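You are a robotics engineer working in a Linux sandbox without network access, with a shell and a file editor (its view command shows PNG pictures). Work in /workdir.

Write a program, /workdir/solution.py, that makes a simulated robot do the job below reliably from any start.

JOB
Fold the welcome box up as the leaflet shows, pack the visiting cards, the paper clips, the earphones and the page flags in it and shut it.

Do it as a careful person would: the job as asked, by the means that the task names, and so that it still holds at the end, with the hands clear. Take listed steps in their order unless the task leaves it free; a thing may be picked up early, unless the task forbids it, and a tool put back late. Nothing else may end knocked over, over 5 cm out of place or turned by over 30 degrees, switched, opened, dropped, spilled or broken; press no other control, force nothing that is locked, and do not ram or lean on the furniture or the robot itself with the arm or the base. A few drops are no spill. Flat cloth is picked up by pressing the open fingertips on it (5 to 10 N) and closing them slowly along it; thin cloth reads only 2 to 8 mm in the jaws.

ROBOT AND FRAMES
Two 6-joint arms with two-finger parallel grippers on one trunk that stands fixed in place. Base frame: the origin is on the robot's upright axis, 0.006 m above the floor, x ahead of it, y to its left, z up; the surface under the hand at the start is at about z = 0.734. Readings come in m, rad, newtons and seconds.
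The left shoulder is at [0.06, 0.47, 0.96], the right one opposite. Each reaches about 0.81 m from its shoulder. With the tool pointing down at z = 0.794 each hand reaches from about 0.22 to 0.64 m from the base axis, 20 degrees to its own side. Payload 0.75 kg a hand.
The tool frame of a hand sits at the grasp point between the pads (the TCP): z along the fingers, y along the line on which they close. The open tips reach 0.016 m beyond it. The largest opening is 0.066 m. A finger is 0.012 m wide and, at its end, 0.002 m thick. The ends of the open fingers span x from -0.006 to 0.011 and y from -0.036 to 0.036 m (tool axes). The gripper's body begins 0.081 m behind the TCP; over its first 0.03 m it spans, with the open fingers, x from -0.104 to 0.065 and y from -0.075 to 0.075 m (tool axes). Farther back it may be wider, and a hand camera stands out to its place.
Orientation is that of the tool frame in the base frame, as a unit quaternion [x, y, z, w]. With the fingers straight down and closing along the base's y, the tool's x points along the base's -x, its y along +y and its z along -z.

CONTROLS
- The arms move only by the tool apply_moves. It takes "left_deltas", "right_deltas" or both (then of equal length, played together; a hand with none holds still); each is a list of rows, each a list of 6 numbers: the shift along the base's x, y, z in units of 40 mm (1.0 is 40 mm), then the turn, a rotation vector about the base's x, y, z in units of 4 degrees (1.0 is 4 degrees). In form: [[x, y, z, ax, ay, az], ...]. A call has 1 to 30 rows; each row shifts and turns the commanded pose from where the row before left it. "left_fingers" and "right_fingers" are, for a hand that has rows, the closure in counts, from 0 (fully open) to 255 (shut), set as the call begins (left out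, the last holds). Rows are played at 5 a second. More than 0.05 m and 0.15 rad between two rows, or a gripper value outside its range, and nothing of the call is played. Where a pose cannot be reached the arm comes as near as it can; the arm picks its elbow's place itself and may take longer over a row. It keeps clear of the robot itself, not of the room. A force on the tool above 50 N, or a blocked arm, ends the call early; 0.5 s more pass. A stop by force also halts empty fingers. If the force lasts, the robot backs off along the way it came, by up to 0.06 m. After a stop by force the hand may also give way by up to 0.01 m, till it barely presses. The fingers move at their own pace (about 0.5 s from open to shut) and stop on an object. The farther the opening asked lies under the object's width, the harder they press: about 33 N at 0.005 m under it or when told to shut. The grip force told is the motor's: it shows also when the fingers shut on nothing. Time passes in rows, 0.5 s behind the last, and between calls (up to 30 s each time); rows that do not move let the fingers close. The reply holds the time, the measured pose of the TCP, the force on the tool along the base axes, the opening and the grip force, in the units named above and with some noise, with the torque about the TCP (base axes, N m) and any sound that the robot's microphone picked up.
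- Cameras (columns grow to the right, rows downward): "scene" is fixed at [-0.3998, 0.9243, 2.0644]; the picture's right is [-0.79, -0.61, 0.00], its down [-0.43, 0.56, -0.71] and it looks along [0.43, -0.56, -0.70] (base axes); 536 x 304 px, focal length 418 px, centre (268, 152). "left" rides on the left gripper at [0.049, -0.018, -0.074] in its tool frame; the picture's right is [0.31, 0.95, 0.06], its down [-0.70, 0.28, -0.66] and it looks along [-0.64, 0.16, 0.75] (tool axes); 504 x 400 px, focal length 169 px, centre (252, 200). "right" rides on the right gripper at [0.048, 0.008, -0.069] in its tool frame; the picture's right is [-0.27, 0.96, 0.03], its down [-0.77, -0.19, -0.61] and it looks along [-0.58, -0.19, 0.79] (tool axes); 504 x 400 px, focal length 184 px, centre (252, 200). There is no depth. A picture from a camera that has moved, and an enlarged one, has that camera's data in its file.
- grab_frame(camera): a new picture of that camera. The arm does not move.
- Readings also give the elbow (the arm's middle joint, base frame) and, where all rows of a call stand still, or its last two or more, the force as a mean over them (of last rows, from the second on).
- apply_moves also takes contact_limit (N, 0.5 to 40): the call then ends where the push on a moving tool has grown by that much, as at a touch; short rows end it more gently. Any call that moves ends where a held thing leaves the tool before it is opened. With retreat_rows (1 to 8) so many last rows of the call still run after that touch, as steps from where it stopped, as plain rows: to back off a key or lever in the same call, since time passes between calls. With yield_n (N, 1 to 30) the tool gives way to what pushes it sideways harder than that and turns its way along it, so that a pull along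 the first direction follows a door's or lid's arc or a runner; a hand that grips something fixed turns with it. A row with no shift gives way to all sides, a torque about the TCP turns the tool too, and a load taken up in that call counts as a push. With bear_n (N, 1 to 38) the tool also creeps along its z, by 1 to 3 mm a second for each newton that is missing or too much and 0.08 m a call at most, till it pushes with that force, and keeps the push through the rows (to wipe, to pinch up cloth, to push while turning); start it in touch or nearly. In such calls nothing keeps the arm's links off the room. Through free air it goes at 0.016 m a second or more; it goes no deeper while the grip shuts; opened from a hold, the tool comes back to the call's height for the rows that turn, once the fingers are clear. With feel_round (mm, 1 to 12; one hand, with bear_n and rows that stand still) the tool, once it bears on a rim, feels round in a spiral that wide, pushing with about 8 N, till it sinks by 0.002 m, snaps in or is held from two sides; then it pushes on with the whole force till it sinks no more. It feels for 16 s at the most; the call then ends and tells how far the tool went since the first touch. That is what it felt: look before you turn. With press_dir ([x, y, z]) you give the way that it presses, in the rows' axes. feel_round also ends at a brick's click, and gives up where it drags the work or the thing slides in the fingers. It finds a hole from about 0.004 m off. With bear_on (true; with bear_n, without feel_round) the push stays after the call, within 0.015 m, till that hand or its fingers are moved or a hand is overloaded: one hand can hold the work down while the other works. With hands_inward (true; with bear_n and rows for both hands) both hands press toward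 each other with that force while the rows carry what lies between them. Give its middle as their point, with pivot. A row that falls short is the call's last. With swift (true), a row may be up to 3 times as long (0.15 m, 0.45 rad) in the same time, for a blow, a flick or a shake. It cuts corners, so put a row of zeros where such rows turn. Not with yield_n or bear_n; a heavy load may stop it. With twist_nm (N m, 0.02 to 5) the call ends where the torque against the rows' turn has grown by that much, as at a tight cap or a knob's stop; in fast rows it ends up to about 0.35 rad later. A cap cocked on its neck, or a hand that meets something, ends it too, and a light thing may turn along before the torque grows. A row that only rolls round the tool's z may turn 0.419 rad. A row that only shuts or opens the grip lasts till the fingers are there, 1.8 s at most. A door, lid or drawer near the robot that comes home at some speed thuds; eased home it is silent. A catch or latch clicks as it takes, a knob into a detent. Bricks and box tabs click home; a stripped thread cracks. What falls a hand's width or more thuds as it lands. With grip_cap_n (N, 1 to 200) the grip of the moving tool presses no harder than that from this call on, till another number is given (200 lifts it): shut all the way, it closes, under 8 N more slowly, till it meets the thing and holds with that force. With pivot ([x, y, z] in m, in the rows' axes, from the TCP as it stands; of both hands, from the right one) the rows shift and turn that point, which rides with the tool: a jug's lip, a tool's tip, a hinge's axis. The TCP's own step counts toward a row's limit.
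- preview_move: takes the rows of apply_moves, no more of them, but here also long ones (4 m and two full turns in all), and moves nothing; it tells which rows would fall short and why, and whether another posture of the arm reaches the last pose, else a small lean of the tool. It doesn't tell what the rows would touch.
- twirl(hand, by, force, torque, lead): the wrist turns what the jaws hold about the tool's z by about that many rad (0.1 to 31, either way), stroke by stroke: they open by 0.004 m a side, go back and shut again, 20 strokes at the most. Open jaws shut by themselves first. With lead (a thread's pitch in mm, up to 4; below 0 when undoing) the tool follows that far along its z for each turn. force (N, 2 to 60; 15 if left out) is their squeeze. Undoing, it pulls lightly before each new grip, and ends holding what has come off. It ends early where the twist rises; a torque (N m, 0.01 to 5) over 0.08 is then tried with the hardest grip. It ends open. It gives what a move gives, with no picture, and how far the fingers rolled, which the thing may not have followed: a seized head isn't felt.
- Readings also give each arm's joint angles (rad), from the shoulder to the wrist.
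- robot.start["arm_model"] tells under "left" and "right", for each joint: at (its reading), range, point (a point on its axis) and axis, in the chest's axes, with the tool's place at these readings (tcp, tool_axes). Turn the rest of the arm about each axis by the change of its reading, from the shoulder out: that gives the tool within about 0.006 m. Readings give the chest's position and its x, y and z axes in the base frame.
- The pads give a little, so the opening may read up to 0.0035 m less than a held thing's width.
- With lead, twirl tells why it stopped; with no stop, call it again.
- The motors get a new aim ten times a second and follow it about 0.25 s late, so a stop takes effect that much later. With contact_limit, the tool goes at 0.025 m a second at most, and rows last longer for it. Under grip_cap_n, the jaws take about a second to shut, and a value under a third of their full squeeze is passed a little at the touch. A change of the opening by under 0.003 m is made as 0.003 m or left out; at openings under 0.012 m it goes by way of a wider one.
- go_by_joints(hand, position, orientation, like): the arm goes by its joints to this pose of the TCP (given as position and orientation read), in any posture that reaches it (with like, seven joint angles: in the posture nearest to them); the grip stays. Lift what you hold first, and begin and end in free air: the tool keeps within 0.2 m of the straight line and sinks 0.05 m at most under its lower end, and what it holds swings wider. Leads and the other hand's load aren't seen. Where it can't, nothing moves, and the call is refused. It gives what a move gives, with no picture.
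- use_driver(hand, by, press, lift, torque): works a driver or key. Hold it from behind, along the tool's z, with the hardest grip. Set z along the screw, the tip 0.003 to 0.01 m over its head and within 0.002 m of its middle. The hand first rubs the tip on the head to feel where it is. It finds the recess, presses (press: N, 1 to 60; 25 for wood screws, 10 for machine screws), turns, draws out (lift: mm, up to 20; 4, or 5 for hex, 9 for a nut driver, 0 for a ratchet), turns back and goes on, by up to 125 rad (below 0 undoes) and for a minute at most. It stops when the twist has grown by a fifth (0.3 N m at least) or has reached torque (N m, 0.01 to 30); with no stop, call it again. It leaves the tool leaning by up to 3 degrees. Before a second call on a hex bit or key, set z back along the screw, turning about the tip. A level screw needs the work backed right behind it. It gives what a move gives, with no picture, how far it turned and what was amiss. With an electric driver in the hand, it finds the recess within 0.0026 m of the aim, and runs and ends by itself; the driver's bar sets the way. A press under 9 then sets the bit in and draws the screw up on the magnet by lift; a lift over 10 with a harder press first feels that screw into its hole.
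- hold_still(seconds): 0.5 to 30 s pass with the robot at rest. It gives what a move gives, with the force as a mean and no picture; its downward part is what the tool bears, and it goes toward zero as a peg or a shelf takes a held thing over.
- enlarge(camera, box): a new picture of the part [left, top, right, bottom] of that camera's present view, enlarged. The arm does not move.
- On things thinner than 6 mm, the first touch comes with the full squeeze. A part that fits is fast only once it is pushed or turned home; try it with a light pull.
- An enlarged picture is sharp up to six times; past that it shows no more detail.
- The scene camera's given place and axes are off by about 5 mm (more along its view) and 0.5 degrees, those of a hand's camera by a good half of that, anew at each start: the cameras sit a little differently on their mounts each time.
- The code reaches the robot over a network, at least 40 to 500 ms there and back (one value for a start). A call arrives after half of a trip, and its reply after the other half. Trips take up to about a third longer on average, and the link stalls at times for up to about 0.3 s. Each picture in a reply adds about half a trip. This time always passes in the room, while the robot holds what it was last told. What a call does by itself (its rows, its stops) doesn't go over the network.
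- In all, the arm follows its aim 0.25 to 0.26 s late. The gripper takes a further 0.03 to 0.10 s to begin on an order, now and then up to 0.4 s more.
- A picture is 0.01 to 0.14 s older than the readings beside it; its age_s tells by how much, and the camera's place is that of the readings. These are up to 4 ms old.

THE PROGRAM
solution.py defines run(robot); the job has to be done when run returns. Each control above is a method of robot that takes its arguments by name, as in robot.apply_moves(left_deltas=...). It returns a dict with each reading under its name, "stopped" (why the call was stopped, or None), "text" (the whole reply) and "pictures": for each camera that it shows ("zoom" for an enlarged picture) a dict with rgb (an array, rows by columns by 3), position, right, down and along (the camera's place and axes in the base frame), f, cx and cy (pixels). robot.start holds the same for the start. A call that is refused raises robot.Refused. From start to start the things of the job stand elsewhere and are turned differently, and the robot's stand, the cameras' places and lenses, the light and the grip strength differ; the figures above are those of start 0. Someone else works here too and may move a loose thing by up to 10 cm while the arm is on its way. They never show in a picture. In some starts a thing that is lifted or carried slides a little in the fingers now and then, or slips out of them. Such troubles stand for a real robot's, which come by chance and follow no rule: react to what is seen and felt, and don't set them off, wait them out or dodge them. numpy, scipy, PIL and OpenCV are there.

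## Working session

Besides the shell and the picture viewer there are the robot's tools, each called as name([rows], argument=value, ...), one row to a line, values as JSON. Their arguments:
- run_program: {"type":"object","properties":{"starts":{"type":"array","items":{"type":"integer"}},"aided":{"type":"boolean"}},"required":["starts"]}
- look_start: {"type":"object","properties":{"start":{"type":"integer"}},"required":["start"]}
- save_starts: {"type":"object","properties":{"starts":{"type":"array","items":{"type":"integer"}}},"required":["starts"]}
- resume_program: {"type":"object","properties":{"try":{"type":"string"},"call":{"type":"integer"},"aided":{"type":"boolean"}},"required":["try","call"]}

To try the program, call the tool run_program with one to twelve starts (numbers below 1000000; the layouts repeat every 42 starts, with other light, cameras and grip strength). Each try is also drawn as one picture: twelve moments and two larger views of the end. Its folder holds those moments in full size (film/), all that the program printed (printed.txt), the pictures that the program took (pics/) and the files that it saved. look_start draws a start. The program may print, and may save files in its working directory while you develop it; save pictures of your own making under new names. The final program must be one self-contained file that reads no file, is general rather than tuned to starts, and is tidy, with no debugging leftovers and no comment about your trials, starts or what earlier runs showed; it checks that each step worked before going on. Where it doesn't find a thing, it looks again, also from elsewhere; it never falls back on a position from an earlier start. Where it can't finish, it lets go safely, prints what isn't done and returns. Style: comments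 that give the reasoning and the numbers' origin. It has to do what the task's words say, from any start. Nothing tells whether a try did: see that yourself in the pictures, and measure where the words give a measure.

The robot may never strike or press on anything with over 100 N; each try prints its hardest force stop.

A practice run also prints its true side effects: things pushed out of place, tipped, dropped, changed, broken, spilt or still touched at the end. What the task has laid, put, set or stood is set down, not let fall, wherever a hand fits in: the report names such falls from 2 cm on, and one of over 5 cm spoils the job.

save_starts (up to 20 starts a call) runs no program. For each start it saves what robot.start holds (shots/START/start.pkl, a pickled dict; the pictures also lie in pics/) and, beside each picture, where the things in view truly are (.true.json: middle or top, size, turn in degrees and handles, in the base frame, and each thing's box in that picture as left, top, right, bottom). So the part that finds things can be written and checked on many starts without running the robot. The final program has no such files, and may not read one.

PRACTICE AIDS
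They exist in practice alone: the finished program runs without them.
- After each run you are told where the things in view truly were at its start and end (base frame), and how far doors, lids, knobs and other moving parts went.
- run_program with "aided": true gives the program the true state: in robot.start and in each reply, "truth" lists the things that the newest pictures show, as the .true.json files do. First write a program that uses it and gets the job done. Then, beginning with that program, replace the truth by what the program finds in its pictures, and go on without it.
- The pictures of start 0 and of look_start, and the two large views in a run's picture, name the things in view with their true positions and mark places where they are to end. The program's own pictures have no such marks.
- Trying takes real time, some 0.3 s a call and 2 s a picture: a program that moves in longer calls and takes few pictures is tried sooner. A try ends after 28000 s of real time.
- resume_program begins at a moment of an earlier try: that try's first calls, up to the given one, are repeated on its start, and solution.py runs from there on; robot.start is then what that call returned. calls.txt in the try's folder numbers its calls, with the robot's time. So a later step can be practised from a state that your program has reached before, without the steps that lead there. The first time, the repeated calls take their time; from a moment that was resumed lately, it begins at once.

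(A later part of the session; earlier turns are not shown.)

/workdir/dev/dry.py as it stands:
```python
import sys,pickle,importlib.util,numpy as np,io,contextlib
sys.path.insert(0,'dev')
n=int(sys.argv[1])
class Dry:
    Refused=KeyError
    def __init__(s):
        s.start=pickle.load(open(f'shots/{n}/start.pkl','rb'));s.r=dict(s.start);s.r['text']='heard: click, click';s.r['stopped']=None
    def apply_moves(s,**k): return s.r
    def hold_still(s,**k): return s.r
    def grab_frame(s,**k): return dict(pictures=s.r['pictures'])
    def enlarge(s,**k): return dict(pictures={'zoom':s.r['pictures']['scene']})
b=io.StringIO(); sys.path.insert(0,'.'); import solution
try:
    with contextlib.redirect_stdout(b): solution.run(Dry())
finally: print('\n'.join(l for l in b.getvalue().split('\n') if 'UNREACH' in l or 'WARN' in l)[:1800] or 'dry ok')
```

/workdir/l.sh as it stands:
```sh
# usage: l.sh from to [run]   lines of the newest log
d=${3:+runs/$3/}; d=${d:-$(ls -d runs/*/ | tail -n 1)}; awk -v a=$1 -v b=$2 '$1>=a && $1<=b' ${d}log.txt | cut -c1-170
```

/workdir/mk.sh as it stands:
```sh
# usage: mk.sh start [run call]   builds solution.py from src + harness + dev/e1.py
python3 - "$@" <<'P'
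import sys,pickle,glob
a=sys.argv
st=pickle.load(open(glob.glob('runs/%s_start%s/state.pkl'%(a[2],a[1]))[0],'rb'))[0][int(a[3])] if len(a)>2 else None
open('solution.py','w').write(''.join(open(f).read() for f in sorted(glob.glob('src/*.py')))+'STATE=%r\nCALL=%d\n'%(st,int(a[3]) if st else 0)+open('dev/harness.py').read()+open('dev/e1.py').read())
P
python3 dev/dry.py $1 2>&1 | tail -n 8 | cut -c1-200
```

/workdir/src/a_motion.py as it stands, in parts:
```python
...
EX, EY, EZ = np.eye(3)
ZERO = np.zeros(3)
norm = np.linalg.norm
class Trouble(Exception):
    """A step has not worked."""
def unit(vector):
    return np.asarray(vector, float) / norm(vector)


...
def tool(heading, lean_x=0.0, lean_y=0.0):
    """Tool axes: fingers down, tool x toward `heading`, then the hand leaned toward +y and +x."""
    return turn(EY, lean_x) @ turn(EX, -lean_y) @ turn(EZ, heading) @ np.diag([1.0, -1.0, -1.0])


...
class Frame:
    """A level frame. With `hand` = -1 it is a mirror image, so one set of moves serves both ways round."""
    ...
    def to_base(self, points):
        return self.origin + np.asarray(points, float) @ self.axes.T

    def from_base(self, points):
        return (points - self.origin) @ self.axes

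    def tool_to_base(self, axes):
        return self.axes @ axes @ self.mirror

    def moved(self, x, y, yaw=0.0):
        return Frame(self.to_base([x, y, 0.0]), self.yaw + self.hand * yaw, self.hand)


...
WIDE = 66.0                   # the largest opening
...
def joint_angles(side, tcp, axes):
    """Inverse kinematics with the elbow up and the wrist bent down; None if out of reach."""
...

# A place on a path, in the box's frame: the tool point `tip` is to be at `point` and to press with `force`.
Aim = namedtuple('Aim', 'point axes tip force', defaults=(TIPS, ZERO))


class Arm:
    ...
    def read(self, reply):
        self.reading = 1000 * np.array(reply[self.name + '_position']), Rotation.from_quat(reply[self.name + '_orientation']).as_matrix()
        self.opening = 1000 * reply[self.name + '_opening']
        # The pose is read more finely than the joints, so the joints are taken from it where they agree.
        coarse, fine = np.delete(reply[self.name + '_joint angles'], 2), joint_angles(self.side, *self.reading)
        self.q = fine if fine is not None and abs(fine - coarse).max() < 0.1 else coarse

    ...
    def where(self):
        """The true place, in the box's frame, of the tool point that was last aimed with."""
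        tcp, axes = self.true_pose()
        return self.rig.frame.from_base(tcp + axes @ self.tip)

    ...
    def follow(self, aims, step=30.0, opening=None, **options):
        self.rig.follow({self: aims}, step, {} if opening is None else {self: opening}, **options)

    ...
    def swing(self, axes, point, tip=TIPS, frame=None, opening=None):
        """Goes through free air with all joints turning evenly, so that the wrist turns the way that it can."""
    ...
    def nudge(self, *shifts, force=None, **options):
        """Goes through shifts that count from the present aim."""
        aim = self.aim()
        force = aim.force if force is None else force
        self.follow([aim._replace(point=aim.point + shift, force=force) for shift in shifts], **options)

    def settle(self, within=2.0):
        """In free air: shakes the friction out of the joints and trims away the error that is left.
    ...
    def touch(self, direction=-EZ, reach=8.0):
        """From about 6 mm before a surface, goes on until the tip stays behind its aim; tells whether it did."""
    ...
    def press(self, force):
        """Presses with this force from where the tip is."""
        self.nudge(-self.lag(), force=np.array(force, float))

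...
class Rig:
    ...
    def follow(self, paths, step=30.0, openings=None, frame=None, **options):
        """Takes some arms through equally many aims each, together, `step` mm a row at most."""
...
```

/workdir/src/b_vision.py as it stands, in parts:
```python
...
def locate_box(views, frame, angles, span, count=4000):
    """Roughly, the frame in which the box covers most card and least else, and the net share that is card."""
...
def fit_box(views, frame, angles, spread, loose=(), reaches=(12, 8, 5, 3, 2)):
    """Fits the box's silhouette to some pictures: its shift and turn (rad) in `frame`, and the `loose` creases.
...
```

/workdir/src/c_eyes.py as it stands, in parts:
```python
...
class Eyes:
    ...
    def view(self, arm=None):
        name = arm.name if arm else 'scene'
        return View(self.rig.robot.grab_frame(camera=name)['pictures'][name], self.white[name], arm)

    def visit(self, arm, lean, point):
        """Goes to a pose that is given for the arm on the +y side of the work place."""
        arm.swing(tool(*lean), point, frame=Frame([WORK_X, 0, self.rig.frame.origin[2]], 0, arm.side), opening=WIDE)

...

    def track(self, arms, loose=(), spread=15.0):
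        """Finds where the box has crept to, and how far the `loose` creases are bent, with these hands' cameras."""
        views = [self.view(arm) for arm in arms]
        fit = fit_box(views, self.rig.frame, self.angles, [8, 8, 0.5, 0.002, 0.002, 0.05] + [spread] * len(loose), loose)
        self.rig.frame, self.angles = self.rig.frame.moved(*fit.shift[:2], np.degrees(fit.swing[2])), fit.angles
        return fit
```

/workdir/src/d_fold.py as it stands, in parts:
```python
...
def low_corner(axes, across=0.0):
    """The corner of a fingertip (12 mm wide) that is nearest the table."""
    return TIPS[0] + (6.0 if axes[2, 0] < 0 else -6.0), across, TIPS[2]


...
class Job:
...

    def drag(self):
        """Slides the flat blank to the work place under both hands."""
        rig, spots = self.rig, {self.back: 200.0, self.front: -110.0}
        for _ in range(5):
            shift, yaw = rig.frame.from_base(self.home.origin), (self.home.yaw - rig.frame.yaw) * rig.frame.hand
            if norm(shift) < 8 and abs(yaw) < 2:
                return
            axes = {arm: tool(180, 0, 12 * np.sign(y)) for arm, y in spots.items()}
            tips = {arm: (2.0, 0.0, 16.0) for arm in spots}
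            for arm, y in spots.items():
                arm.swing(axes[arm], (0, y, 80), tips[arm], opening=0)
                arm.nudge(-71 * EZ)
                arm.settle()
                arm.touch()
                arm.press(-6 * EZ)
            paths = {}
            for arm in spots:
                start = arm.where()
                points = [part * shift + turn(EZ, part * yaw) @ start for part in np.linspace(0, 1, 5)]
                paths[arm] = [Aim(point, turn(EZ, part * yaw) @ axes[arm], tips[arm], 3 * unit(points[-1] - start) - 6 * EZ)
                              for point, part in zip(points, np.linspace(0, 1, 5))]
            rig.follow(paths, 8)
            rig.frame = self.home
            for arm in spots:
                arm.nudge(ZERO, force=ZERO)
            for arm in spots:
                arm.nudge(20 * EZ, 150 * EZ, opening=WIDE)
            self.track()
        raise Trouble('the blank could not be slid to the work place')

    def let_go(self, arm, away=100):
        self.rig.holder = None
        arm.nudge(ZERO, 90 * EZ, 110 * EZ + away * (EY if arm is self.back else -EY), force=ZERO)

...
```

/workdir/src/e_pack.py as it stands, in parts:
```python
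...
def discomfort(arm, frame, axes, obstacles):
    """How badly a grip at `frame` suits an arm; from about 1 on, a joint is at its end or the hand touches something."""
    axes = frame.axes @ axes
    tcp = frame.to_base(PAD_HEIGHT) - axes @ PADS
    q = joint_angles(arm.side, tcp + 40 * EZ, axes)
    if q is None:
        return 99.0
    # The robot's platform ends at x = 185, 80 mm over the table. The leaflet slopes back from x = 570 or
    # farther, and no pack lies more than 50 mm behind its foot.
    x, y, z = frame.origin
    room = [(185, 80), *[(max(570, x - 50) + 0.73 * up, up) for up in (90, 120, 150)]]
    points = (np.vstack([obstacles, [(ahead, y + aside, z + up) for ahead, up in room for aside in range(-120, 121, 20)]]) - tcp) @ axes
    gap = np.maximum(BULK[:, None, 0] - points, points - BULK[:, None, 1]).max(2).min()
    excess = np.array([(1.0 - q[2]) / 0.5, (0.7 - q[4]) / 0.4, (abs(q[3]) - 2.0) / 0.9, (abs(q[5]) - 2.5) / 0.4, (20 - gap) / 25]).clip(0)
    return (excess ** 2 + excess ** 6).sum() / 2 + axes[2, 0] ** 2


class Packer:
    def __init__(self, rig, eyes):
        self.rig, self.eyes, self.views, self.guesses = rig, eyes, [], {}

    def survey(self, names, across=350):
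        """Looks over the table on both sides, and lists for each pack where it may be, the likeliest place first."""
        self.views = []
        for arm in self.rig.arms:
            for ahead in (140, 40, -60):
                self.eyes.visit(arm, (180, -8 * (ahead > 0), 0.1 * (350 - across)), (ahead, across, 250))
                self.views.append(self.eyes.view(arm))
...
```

```bash
cd /workdir && sh l.sh 139 250 | grep "f0,5,\|f0,-9"
```

```text
148 run.experiment R 1,-59,3.1 e1,-14,0 f0,5,-10 F13,16,-21  
149 run.experiment R -4,-78,2.4 e-4,-3,-1 f0,-9,-18 F-6,-12,-10  box0,-1,0 
156 run.experiment R 2,-55,2.8 e2,-11,-0 f0,5,-10 F6,11,-10  box0,0,0 
157 run.experiment R -2,-71,3.0 e-4,-1,0 f0,-9,-18 F-5,-11,-10  box0,-3,-1 
164 run.experiment R 6,-50,3.3 e4,-6,-0 f0,5,-10 F8,9,-13  
165 run.experiment R 6,-63,3.5 e0,2,0 f0,-9,-18 F-3,-12,-11  
172 run.experiment R 5,-53,3.7 e3,-9,0 f0,5,-10 F7,11,-16  
173 run.experiment R 4,-65,3.8 e0,3,0 f0,-9,-18 F-2,-10,-10  box0,-2,-1 
181 run.experiment R 4,-52,2.1 e3,-8,-0 f0,5,-10 F7,11,-13  
182 run.experiment R 1,-65,2.3 e-3,3,0 f0,-9,-18 F-3,-11,-9  box0,-1,0 
```

```bash
cd /workdir && python3 - <<'P'
def rep(a,b):
    global t
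    assert a in t,a
    t=t.replace(a,b)
t=open('src/a_motion.py').read()
rep("""

# A place on a path""","""

def strain(side, tcp, axes):
    \"\"\"How awkward a pose is: 0 if easy; from 1 on, the elbow or the wrist is nearly straight or a joint at its end.\"\"\"
    q = joint_angles(side, tcp, axes)
    if q is None:
        return 99.0
    excess = np.array([(1.0 - q[2]) / 0.5, (0.7 - q[4]) / 0.4, (abs(q[3]) - 2.0) / 0.9, (abs(q[5]) - 2.5) / 0.4]).clip(0)
    return (excess ** 2 + excess ** 6).sum() / 2


# A place on a path""")
open('src/a_motion.py','w').write(t)
t=open('src/e_pack.py').read()
rep("""    q = joint_angles(arm.side, tcp + 40 * EZ, axes)
    if q is None:
        return 99.0
""","")
a=t.index("    excess = np.array");b=t.index("\n\nclass Packer")
t=t[:a]+"    return strain(arm.side, tcp + 40 * EZ, axes) + (max(20 - gap, 0) / 25) ** 3 + axes[2, 0] ** 2\n"+t[b:]
open('src/e_pack.py','w').write(t)
t=open('src/d_fold.py').read()
a=t.index("    def drag(self):");b=t.index("    def let_go")
t=t[:a]+'''    def drag(self):
        """Slides the flat blank to the work place, with the corners of the fingertips in its two slots.

        Pressing on the card is not enough: it may cling to the table more than to the fingers.
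        """
        rig, arm, slots = self.rig, self.front, np.array([0.0, -75.3, 1.0])
        for _ in range(6):
            start = rig.frame
            shift, yaw = start.from_base(self.home.origin), (self.home.yaw - start.yaw) * start.hand
            if norm(shift) < 8 and abs(yaw) < 2.5:
                return
            way = [start.moved(*part * shift[:2], part * yaw) for part in np.linspace(0, 1, 5)]
            axes = min((tool(heading, 0, lean) for heading in (90, 270) for lean in (-35, -45, 25)), key=lambda axes: max(
                strain(arm.side, frame.to_base(slots - 16 * axes[:, 2]), frame.tool_to_base(axes)) for frame in way))
            arm.swing(axes, slots + 60 * EZ, low_corner(axes), opening=WIDE)
            arm.nudge(-53 * EZ)
            arm.settle(1.2)
            arm.touch()
            arm.press(-9 * EZ)
            arm.nudge(3 * EY, -3 * EY, ZERO, step=2, opening=60)
            onward = 4 * unit(way[-1].to_base(slots) - start.to_base(slots)) - 9 * EZ
            arm.follow([Aim(frame.to_base(slots), frame.tool_to_base(axes), low_corner(axes), onward) for frame in way], 5, frame=Frame())
            rig.frame = self.home
            arm.press(-2 * EZ)
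            arm.nudge(ZERO, 20 * EZ, 60 * EZ, force=ZERO, opening=WIDE)
            self.eyes.visit(arm, (270, 0, 30), (0, 0, 140))
            self.eyes.track([arm])
        raise Trouble('the blank could not be slid to the work place')

'''+t[b:]
open('src/d_fold.py','w').write(t)
t=open('src/c_eyes.py').read()
a=t.index("    def track(self")
t=t[:a]+'''    def track(self, arms, loose=(), spread=15.0):
        """Finds where the box has got to, and how far the `loose` creases are bent, with these hands' cameras."""
        views, frame = [self.view(arm) for arm in arms], self.rig.frame
        for span in (None, (30, 30, 10), (130, 130, 45)):
            if span:
                frame, _ = locate_box(views, self.rig.frame, self.angles, span)
            fit = fit_box(views, frame, self.angles, [8, 8, 0.5, 0.002, 0.002, 0.05] + [spread] * len(loose), loose)
            if fit.points >= 50 and fit.share > 0.7:
                self.rig.frame, self.angles = frame.moved(*fit.shift[:2], np.degrees(fit.swing[2])), fit.angles
                return fit
        return None
'''
open('src/c_eyes.py','w').write(t)
t=open('dev/harness.py').read()
t+='''_etrack = Eyes.track
def _et(self, *a, **k):
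    f = _etrack(self, *a, **k); s = self.rig.robot
    if s.dry: return True
    g = s.frame(); h = self.rig.frame
    s.f.write('%d TRACK %s err %.0f,%.0f,%.1f\\n' % (s.n, f and '%d %.2f' % (f.points, f.share), *(h.origin - g.origin)[:2], h.yaw - g.yaw)); return f
Eyes.track = _et
'''
open('dev/harness.py','w').write(t)
P
cat > dev/e1.py <<'E'
def experiment(job):
    job.drag()
E
sh mk.sh 14 051 126
```

```text
    try: experiment(job)
         ~~~~~~~~~~^^^^^
  File "/workdir/solution.py", line 1224, in experiment
    job.drag()
    ~~~~~~~~^^
  File "/workdir/solution.py", line 822, in drag
    raise Trouble('the blank could not be slid to the work place')
solution.Trouble: the blank could not be slid to the work place
```

resume_program(try="051_start14", call=126, aided=true)

```text
start 14: the program crashed; ended at 355 s after 78 calls; force stops 0; side effects: none; picture: runs/054_start14/film.png
truly, at the start (base frame, m): welcome box middle [0.467, -0.094, 0.733], turned 6.0 degrees; visiting cards middle [0.56, 0.254, 0.741], turned 11.0 degrees; welcome box inside top [0.467, -0.092, 0.735], turned 6.0 degrees; paper clips middle [0.581, -0.438, 0.742], turned 133.0 degrees; earphones middle [0.361, 0.302, 0.744], turned -68.0 degrees; page flags middle [0.589, -0.322, 0.74], turned 60.0 degrees; welcome box left lid wing middle [0.343, 0.104, 0.733], turned to 0.0 degrees (shut 90.0, open 0.0); welcome box lid middle [0.444, 0.112, 0.733], turned to 0.0 degrees (shut 90.0, open 0.0); welcome box left back ear middle [0.345, -0.001, 0.733], turned to 0.0 degrees (shut 90.0, open 0.0); welcome box lid flap middle [0.433, 0.208, 0.733], turned to 0.0 degrees (shut 90.0, open 0.0); welcome box back wall middle [0.455, 0.011, 0.733], turned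 to -0.0 degrees (shut 90.0, open 0.0); welcome box left front ear middle [0.368, -0.213, 0.733], turned to -0.0 degrees (shut 90.0, open 0.0); welcome box inner wall middle [0.485, -0.255, 0.733], turned to 0.0 degrees (shut 90.0, open 0.0); welcome box wall top middle [0.481, -0.227, 0.733], turned to -0.0 degrees (shut 90.0, open 0.0); welcome box front wall middle [0.478, -0.2, 0.733], turned to -0.0 degrees (shut 90.0, open 0.0); welcome box right lid wing middle [0.544, 0.126, 0.733], turned to 0.0 degrees (shut 90.0, open 0.0)
truly, at the end (base frame, m): welcome box middle [0.405, -0.005, 0.733], turned -2.0 degrees; visiting cards middle [0.541, 0.373, 0.741], turned 90.0 degrees; welcome box inside top [0.405, -0.004, 0.735], turned -2.0 degrees; paper clips middle [0.581, -0.438, 0.742], turned 133.0 degrees; earphones middle [0.398, 0.411, 0.744], turned 1.0 degrees; page flags middle [0.589, -0.322, 0.74], turned 60.0 degrees; welcome box left side middle [0.294, -0.002, 0.733], turned to 0.0 degrees (shut 90.0, open 0.0); welcome box front wall middle [0.402, -0.112, 0.733], turned to 0.0 degrees (shut 90.0, open 0.0); welcome box back wall middle [0.408, 0.101, 0.733], turned to -0.0 degrees (shut 90.0, open 0.0); welcome box right side middle [0.516, -0.009, 0.733], turned to 0.0 degrees (shut 90.0, open 0.0); welcome box wall top middle [0.401, -0.14, 0.733], turned to 0.0 degrees (shut 90.0, open 0.0); welcome box left front ear middle [0.291, -0.11, 0.733], turned to 0.0 degrees (shut 90.0, open 0.0); welcome box left back ear middle [0.297, 0.103, 0.733], turned to 0.0 degrees (shut 90.0, open 0.0); welcome box right front ear middle [0.513, -0.116, 0.733], turned to 0.0 degrees (shut 90.0, open 0.0); welcome box inner wall middle [0.401, -0.167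, 0.733], turned to 0.0 degrees (shut 90.0, open 0.0); welcome box right back ear middle [0.519, 0.097, 0.733], turned to 0.0 degrees (shut 90.0, open 0.0)
truly, parts that move: welcome box left lid wing turns from 90 (shut) to 0 (open) degrees: 0 at the start, 0 to 0 on the way, 0 at the end; welcome box lid turns from 90 (shut) to 0 (open) degrees: 0 at the start, 0 to 0 on the way, 0 at the end; welcome box left back ear turns from 90 (shut) to 0 (open) degrees: 0 at the start, 0 to 0 on the way, 0 at the end; welcome box lid flap turns from 90 (shut) to 0 (open) degrees: 0 at the start, 0 to 0 on the way, 0 at the end; welcome box back wall turns from 90 (shut) to 0 (open) degrees: -0 at the start, -0 to -0 on the way, -0 at the end; welcome box left front ear turns from 90 (shut) to 0 (open) degrees: -0 at the start, -0 to -0 on the way, 0 at the end; welcome box inner wall turns from 90 (shut) to 0 (open) degrees: 0 at the start, 0 to 0 on the way, 0 at the end; welcome box wall top turns from 90 (shut) to 0 (open) degrees: -0 at the start, -0 to -0 on the way, 0 at the end
Traceback (most recent call last):
  File "solution.py", line 1212, in run
    try: experiment(job)
         ~~~~~~~~~~^^^^^
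  File "solution.py", line 1224, in experiment
    job.drag()
    ~~~~~~~~^^
  File "solution.py", line 822, in drag
    raise Trouble('the blank could not be slid to the work place')
<run_path>.Trouble: the blank could not be slid to the work place
```

```bash
cd /workdir && sh l.sh 126 250 | grep -v "settle\|visit\|view"
```

```text
127 experiment.drag R 0,-76,58.9 e0,-1,-2 F6,2,-3 w66.0  box1,1,0 
128 experiment.drag R 0,-76,6.0 e0,0,-2 F7,3,-3  
133 drag.touch R -1,-75,-0.0 e-1,0,1 F5,2,-3  
134 drag.touch R -1,-75,-0.2 e-1,0,3 F7,3,-7  
135 drag.press R -1,-76,-0.1 e0,-1,0 f0,0,-9 F-5,-2,-1  
136 experiment.drag R -2,-75,-0.4 e-1,0,-0 f0,0,-9 F9,6,-14 w61.0  
137 experiment.drag R -72,29,2.2 e-4,1,1 f-2,3,-9 F-4,4,-6  box-22,42,-5 
138 drag.press R -7,-73,2.2 e-3,2,-0 f0,0,-2 F-4,-3,6  box43,-56,2 
139 experiment.drag R -6,-72,63.5 e-2,3,1 F-5,-3,5 w66.0  
141 TRACK 101 0.81 err -1,7,-0.0
142 experiment.drag R 1,-76,62.3 e1,-1,1 F-1,0,-2 w66.0  box1,-7,0 
143 experiment.drag R -1,-77,9.4 e-1,-2,1 F5,2,-2  
146 drag.touch R 1,-75,2.0 e1,0,3 F6,3,-8  
147 drag.press R 1,-75,1.8 e0,0,-0 f0,0,-9 F-1,-1,-5  
148 experiment.drag R 1,-75,1.6 e0,0,-0 f0,0,-9 F7,6,-15 w60.0  
149 experiment.drag R -45,-25,1.8 e-2,-1,1 f-3,3,-9 F-4,4,-5  box-4,0,-1 
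150 drag.press R -3,-76,2.1 e-1,0,0 f0,0,-2 F-4,-2,6  box38,-49,1 
151 experiment.drag R -2,-74,63.2 e0,2,1 F-5,-4,3 w66.0  
153 TRACK 197 0.96 err -1,-1,-0.3
154 experiment.drag R 1,-75,61.0 e1,0,-0 F-2,0,-3 w66.0  box1,1,0 
155 experiment.drag R -1,-76,9.5 e-1,-1,2 F6,2,-3  
157 drag.touch R 1,-76,-0.0 e1,0,1 F6,3,-4  
158 drag.touch R 1,-75,-0.3 e1,0,3 F5,3,-6  
159 drag.press R 2,-76,-0.3 e0,0,-0 f0,0,-9 F1,0,-4  
160 experiment.drag R 2,-75,-0.5 e0,0,-0 f0,0,-9 F6,7,-15 w60.2  
161 experiment.drag R -46,-20,2.1 e-9,5,1 f-2,3,-9 F-3,-1,-1  box-20,35,-4 
162 drag.press R -10,-70,2.0 e-2,0,-0 f0,0,-2 F-5,-3,4  box17,-15,-3 
163 experiment.drag R -10,-69,62.9 e-1,2,1 F-5,-4,5 w66.0  
165 TRACK 179 0.93 err -2,-1,-0.3
166 experiment.drag R 0,-75,62.9 e0,1,2 F-5,-4,4 w66.0  box2,1,0 
167 experiment.drag R -1,-75,8.3 e-1,0,0 F4,3,-3  
169 drag.touch R -1,-75,0.3 e-1,0,1 F4,4,-5  
170 drag.touch R -1,-75,0.3 e-1,0,3 F6,7,-8  
171 drag.press R -1,-76,-0.4 e0,-1,-1 f0,0,-9 F-5,-2,-3  
172 experiment.drag R -1,-76,-0.5 e0,-1,-1 f0,0,-9 F7,8,-16 w61.0  
173 experiment.drag R -1,-71,-0.4 e10,-11,-1 f-2,3,-9 F4,18,-17  box-1,5,1 
174 drag.press R 10,-86,0.3 e0,1,1 f0,0,-2 F4,3,-5  box14,-9,-2 
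175 experiment.drag R 9,-85,61.4 e0,2,2 F-5,-4,4 w66.0  
177 TRACK 185 0.93 err -1,-1,-0.2
178 experiment.drag R 1,-74,63.4 e1,1,2 F-3,-1,-1 w66.0  box1,1,0 
179 experiment.drag R -1,-75,8.3 e-1,0,0 F4,3,-3  
182 drag.touch R -1,-75,-0.1 e-1,0,1 F5,4,-6  
183 drag.touch R -1,-75,-0.1 e-1,1,3 F8,8,-10  
184 drag.press R -1,-75,-0.1 e0,-1,-0 f0,0,-9 F-2,-1,-4  
185 experiment.drag R -1,-76,-0.7 e0,-1,-1 f0,0,-9 F6,7,-15 w60.2  
186 experiment.drag R -2,-75,-0.5 e9,-9,-2 f-3,3,-9 F1,11,-13  box0,1,0 
187 drag.press R 9,-84,0.4 e0,1,1 f0,0,-2 F4,3,-6  box12,-8,-2 
188 experiment.drag R 9,-84,60.2 e0,1,1 F-5,-4,4 w65.8  
190 TRACK 178 0.91 err -1,-1,0.1
191 experiment.drag R 1,-75,61.4 e1,0,0 F-3,-1,-1 w65.8  box1,1,0 
192 experiment.drag R -2,-75,9.2 e-2,0,1 F4,3,-4  
196 drag.touch R 0,-75,-0.1 e0,0,1 F6,5,-6  
197 drag.touch R 0,-75,-0.1 e0,0,3 F6,7,-8  
198 drag.press R 1,-76,-0.4 e1,-1,-0 f0,0,-9 F-2,-3,-3  
199 experiment.drag R 1,-76,-0.5 e1,-1,-0 f0,0,-9 F4,7,-16 w60.2  
200 experiment.drag R -4,-73,-0.4 e5,-7,-1 f-3,3,-9 F4,13,-14  box-2,4,0 
201 drag.press R 5,-82,0.3 e0,0,1 f0,0,-2 F6,4,-8  box9,-5,-2 
202 experiment.drag R 4,-81,60.6 e0,1,1 F-4,-4,4 w66.0  
204 TRACK 183 0.94 err -2,-1,-0.1
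```

```bash
cd /workdir && python3 - <<'P'
def rep(a,b):
    global t
    assert a in t,a
    t=t.replace(a,b)
t=open('src/d_fold.py').read()
a=t.index("            arm.press(-9 * EZ)\n");b=t.index("            self.eyes.visit(arm, (270, 0, 30)")
t=t[:a]+'''            arm.press(-6 * EZ)
            arm.nudge(*[ZERO] * 6, opening=0, grip_cap_n=14)
            if arm.opening > 54:        # the card between the slots is 59 mm wide
                held = arm.where()
                arm.follow([Aim(frame.to_base(held + 5 * EZ), frame.tool_to_base(axes), low_corner(axes)) for frame in way], 5, frame=Frame())
                rig.frame = self.home
                arm.nudge(-4 * EZ)
            arm.nudge(ZERO, ZERO, ZERO, ZERO, 20 * EZ, 60 * EZ, force=ZERO, opening=WIDE, grip_cap_n=200)
'''+t[b:]
open('src/d_fold.py','w').write(t)
t=open('src/c_eyes.py').read()
a=t.index("        views, frame = [self.view(arm) for arm in arms], self.rig.frame")
t=t[:a]+'''        views, found = [self.view(arm) for arm in arms], []
        for span in (None, (25, 25, 8), (130, 130, 45)):
            frame = locate_box(views, self.rig.frame, self.angles, span)[0] if span else self.rig.frame
            fit = fit_box(views, frame, self.angles, [8, 8, 0.5, 0.002, 0.002, 0.05] + [spread] * len(loose), loose)
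            found.append((fit, frame.moved(*fit.shift[:2], np.degrees(fit.swing[2]))))
        fit, frame = max(found, key=lambda pair: pair[0].points)
        if fit.points < 50 or fit.share < 0.7:
            return None
        self.rig.frame, self.angles = frame, fit.angles
        return fit
'''
open('src/c_eyes.py','w').write(t)
P
sh mk.sh 14 051 126 | tail -1
```

```text
solution.Trouble: the blank could not be slid to the work place
```

resume_program(try="051_start14", call=126, aided=true)

```text
start 14: the program ran to its end; ended at 257 s after 14 calls; force stops 0; side effects: none; picture: runs/055_start14/film.png
truly, at the start (base frame, m): welcome box middle [0.467, -0.094, 0.733], turned 6.0 degrees; visiting cards middle [0.56, 0.254, 0.741], turned 11.0 degrees; welcome box inside top [0.467, -0.092, 0.735], turned 6.0 degrees; paper clips middle [0.581, -0.438, 0.742], turned 133.0 degrees; earphones middle [0.361, 0.302, 0.744], turned -68.0 degrees; page flags middle [0.589, -0.322, 0.74], turned 60.0 degrees; welcome box left lid wing middle [0.343, 0.104, 0.733], turned to 0.0 degrees (shut 90.0, open 0.0); welcome box lid middle [0.444, 0.112, 0.733], turned to 0.0 degrees (shut 90.0, open 0.0); welcome box left back ear middle [0.345, -0.001, 0.733], turned to 0.0 degrees (shut 90.0, open 0.0); welcome box lid flap middle [0.433, 0.208, 0.733], turned to 0.0 degrees (shut 90.0, open 0.0); welcome box back wall middle [0.455, 0.011, 0.733], turned to -0.0 degrees (shut 90.0, open 0.0); welcome box left front ear middle [0.368, -0.213, 0.733], turned to -0.0 degrees (shut 90.0, open 0.0); welcome box inner wall middle [0.485, -0.255, 0.733], turned to 0.0 degrees (shut 90.0, open 0.0); welcome box wall top middle [0.481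, -0.227, 0.733], turned to -0.0 degrees (shut 90.0, open 0.0); welcome box front wall middle [0.478, -0.2, 0.733], turned to -0.0 degrees (shut 90.0, open 0.0); welcome box right lid wing middle [0.544, 0.126, 0.733], turned to 0.0 degrees (shut 90.0, open 0.0)
truly, at the end (base frame, m): welcome box middle [0.395, 0.001, 0.733], turned 0.0 degrees; visiting cards middle [0.541, 0.373, 0.741], turned 90.0 degrees; welcome box inside top [0.395, 0.002, 0.735], turned 0.0 degrees; paper clips middle [0.581, -0.438, 0.742], turned 133.0 degrees; earphones middle [0.398, 0.411, 0.744], turned 1.0 degrees; page flags middle [0.589, -0.322, 0.74], turned 60.0 degrees; welcome box front wall middle [0.395, -0.106, 0.733], turned to 0.0 degrees (shut 90.0, open 0.0); welcome box right side middle [0.506, 0.001, 0.733], turned to 0.0 degrees (shut 90.0, open 0.0); welcome box left side middle [0.283, 0.0, 0.733], turned to 0.0 degrees (shut 90.0, open 0.0); welcome box back wall middle [0.394, 0.107, 0.733], turned to -0.0 degrees (shut 90.0, open 0.0); welcome box wall top middle [0.396, -0.134, 0.733], turned to -0.0 degrees (shut 90.0, open 0.0); welcome box right front ear middle [0.506, -0.106, 0.733], turned to 0.0 degrees (shut 90.0, open 0.0); welcome box left front ear middle [0.284, -0.108, 0.733], turned to 0.0 degrees (shut 90.0, open 0.0); welcome box inner wall middle [0.396, -0.161, 0.733], turned to -0.0 degrees (shut 90.0, open 0.0); welcome box right back ear middle [0.505, 0.107, 0.734], turned to 0.7 degrees (shut 90.0, open 0.0); welcome box left back ear middle [0.283, 0.106, 0.734], turned to 0.9 degrees (shut 90.0, open 0.0)
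truly, parts that move: welcome box left lid wing turns from 90 (shut) to 0 (open) degrees: 0 at the start, 0 to 0 on the way, 0 at the end; welcome box lid turns from 90 (shut) to 0 (open) degrees: 0 at the start, 0 to 0 on the way, 0 at the end; welcome box left back ear turns from 90 (shut) to 0 (open) degrees: 0 at the start, 0 to 0.9 on the way, 0.9 at the end; welcome box lid flap turns from 90 (shut) to 0 (open) degrees: 0 at the start, 0 to 0 on the way, 0 at the end; welcome box back wall turns from 90 (shut) to 0 (open) degrees: -0 at the start, -0 to 0.7 on the way, -0 at the end; welcome box left front ear turns from 90 (shut) to 0 (open) degrees: -0 at the start, -0 to -0 on the way, 0 at the end; welcome box inner wall turns from 90 (shut) to 0 (open) degrees: 0 at the start, 0 to 0 on the way, -0 at the end; welcome box wall top turns from 90 (shut) to 0 (open) degrees: -0 at the start, -0 to -0 on the way, -0 at the end
```

```bash
cd /workdir && sh l.sh 126 160 | grep -v "settle\|visit\|view"
```

```text
127 experiment.drag R 1,-76,58.8 e1,-1,-2 F6,2,-3 w66.0  box1,1,0 
128 experiment.drag R -1,-76,6.3 e-1,0,-2 F7,4,-3  
132 drag.touch R -1,-75,0.1 e-1,0,1 F7,3,-4  
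133 drag.touch R 0,-75,0.1 e0,1,3 F7,3,-6  
134 drag.press R 0,-75,-0.2 e0,-1,-0 f0,0,-6 F-6,-2,0  
135 experiment.drag R -1,-75,-0.4 e-1,-1,-1 f0,0,-6 F-4,-1,0 w57.3  box-1,1,0 
136 experiment.drag R -69,27,5.1 e-1,-1,1 F-6,-4,6 LB1 RB1 BW1 box-61,102,-6 tilt2 
137 experiment.drag R -1,-76,2.4 e0,0,2 F2,2,-3  box-1,1,1 tilt1 
138 experiment.drag R -2,-75,60.9 e-1,1,0 F-5,-3,5 w66.0  box-1,1,1 
140 TRACK 176 0.89 err -2,-1,-0.3
```

```bash
cd /workdir; for r in 022 023 024 026 028 029; do echo "== $r"; f=$(ls runs/${r}_*/solution.py); awk '/^def run|^def exp|^def main/{p=1} p' $f | tail -n 22 | cut -c1-260; done; tail -n 22 runs/024_start16/printed.txt | cut -c1-170
```

```text
== 022
def run(robot):
    g = Lab(robot, 16); g.park(); g.grab('scene')
    hold(g, 'right', 0, -50, 8, 40)
    HL = lean(270, 0, -40); g.go('right', HL, (34, -30, 2), off=low(HL), F=(3.5, 2, -8), step=.005); g.track((30, 17, 0))
    g.go('right', HL, tuple(g.at('right', low(HL))[:2]) + (2,), off=low(HL), F=(0, 0, -28)); g.say('hold', 'right'); g.track(); print(g.c)
    side(g, 1); side(g, -1)
    ear(g, 'left', -1); ear(g, 'left', 1)
    g.park('left'); unhold(g, 'right'); hold(g, 'left', 0, 30, 22, 38, 255)
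    ear(g, 'right', -1); ear(g, 'right', 1)
    front(g); roll(g); g.park('right'); g.shot(.25)
== 023
def run(robot):
    g = Lab(robot, 16); h = 'right'; R = turn(EX, 30) @ tool(180)
    g.arc(h, (0, -81.6, 0), -EY, R, TIP, [(a, 90) for a in (70, 55, 40, 30)], verbose=False, step=.01)
    unhold(g, 'left', 40); pin_ears(g)
    g.arc(h, (0, -81.6, 0), -EY, R, TIP, [(a, 90, 0, 0, 1) for a in (45, 60, 75, 85)])
    roll(g, 86); g.park('right'); g.shot(.25)
== 024
def run(robot):
    g = Lab(robot, 16); h = 'right'; R = turn(EX, 30) @ tool(180)
    g.arc(h, (0, -81.6, 0), -EY, R, TIP, [(a, 90) for a in (70, 55, 40, 30)], verbose=False, step=.01)
    unhold(g, 'left', 40); pin_ears(g)
    g.arc(h, (0, -81.6, 0), -EY, R, TIP, [(a, 90, 0, 0, 1) for a in (45, 60, 75, 85)])
    roll(g, 86); g.park('right'); g.shot(.25)
== 026
def run(robot):
    g = Lab(robot, 16); h = 'right'; R = turn(EX, 4) @ tool(180); o = (3, 0, 16)
    p, Rl, F = g.aim['left']; g.aim['left'] = p, Rl, np.array([0, 0, -14.]); g.track()
    S = lambda t: g.say(t + ' %.1f %.0f' % (g.r['right_opening'] * 1000, g.r['right_finger_force']), h, o)
    g.go(h, R, (0, -73, 22), off=o, f=165, F=(0, 0, -15), step=.003); S('down')
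    for i in range(6):
        z = g.at(h, o)[2]
        if z < 13: break
        g.go(h, R, (0, -73, z - 2), off=o, F=(0, 0, -16 - 2 * i), step=.003); S('down')
    z = g.at(h, o)[2]
    g.go(h, R, *[(0, -75, z)] * 4, off=o, f=255, F=(0, 0, -4)); S('shut'); g.wait(3); S('shut')
    for l in (8, 14, 20):
        g.go(h, turn(EX, l) @ tool(180), (0, -76, z), off=o, F=(0, 0, -4), astep=.03); S('tilt')
    g.grab('left'); g.shot(.15, (0, -60, 20))
== 028
def run(robot):
    g = Lab(robot, 16); h = 'right'; R = lambda l: turn(EX, l) @ tool(180); o = (3, 0, 16)
    S = lambda t: g.say(t + ' %.1f %.0f' % (g.r['right_opening'] * 1000, g.r['right_finger_force']), h, o)
    for l, F in ((5, 10), (0, 10), (-4, 10), (-8, 10), (-8, 25)):
        g.go(h, R(l), g.at(h, o), off=o, F=(0, 0, -F), astep=.02); S('tilt%d' % l)
    g.go(h, R(0), g.at(h, o), off=o, f=215, F=(0, 0, -10), astep=.02); S('ease')
    g.go(h, R(0), *[g.at(h, o)] * 4, off=o, f=165); S('open')
    g.go(h, R(0), *[g.at(h, o)] * 4, off=o, f=100); S('open')
== 029
def run(robot):
    g = Lab(robot, 16); h = 'right'; R = turn(EX, 5) @ tool(180); o = (3, 0, 16)
    g.go(h, R, (0, -78, 80), off=o); R = turn(EX, 5) @ tool(235); g.go(h, R, (0, -77, 60), off=o, f=255); g.settle(h)
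    g.go(h, R, (0, -77, 52), off=o, F=(0, 0, -5), step=.003); g.say('top', h, o)
    g.go(h, R, (0, -77, 52), off=o, F=(0, 0, -25), step=.003); g.say('top', h, o); g.wait(8)
    g.go(h, R, (0, -77, 80), (0, -100, 110), off=o); g.say('top', h, o)
    unhold(g, 'left', 220); g.say('free', h); g.track()
    hold(g, h, 0, 0, 8, 25); drag(g, h, lean(270, 0, -25), (0, -105, 0)); print(g.c)
    h = 'left'; R = lambda l: turn(EX, -l) @ tool(180)
    O, o = pry(g, h, (0, 81.5), EY, R(12), 244, top=25, Ft=0)
    g.say('pried', h); g.shot(.5, (0, 130, 30))
   !! ['stopped in row 2 (right hand): the held thing left the tool; the commanded pose is now the measured one']
Traceback (most recent call last):
  File "solution.py", line 329, in run
    roll(g, 86); g.park('right'); g.shot(.25)
    ~~~~^^^^^^^
  File "solution.py", line 319, in roll
    g.go(h, R(l), (0, y, z), off=o, f=int(255 * (1 - w / 66)), step=.004, F=t * f0 * [1, t[1] > 0, 1]); g.servo(h, o, [EX, EY, EZ], tol=2.5, Fmax=10)
    ~~~~^^^^^^^^^^^^^^^^^^^^^^^^^^^^^^^^^^^^^^^^^^^^^^^^^^^^^^^^^^^^^^^^^^^^^^^^^^^^^^^^^^^^^^^^^^^^^^
  File "solution.py", line 243, in go
    return s.move(**{h: [s.W(p, R, off, F) for p in pts]}, fingers=None if f is None else {h: f}, **k)
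           ~~~~~~^^^^^^^^^^^^^^^^^^^^^^^^^^^^^^^^^^^^^^^^^^^^^^^^^^^^^^^^^^^^^^^^^^^^^^^^^^^^^^^^^^^^^
  File "solution.py", line 165, in move
    return s.play(rows, fingers, opts)
           ~~~~~~^^^^^^^^^^^^^^^^^^^^^
  File "solution.py", line 183, in play
    if s.r['stopped']: raise Exception(s.r['stopped'])
                       ^^^^^^^^^^^^^^^^^^^^^^^^^^^^^^^
Exception: stopped in row 2 (right hand): the held thing left the tool; the commanded pose is now the measured one
```

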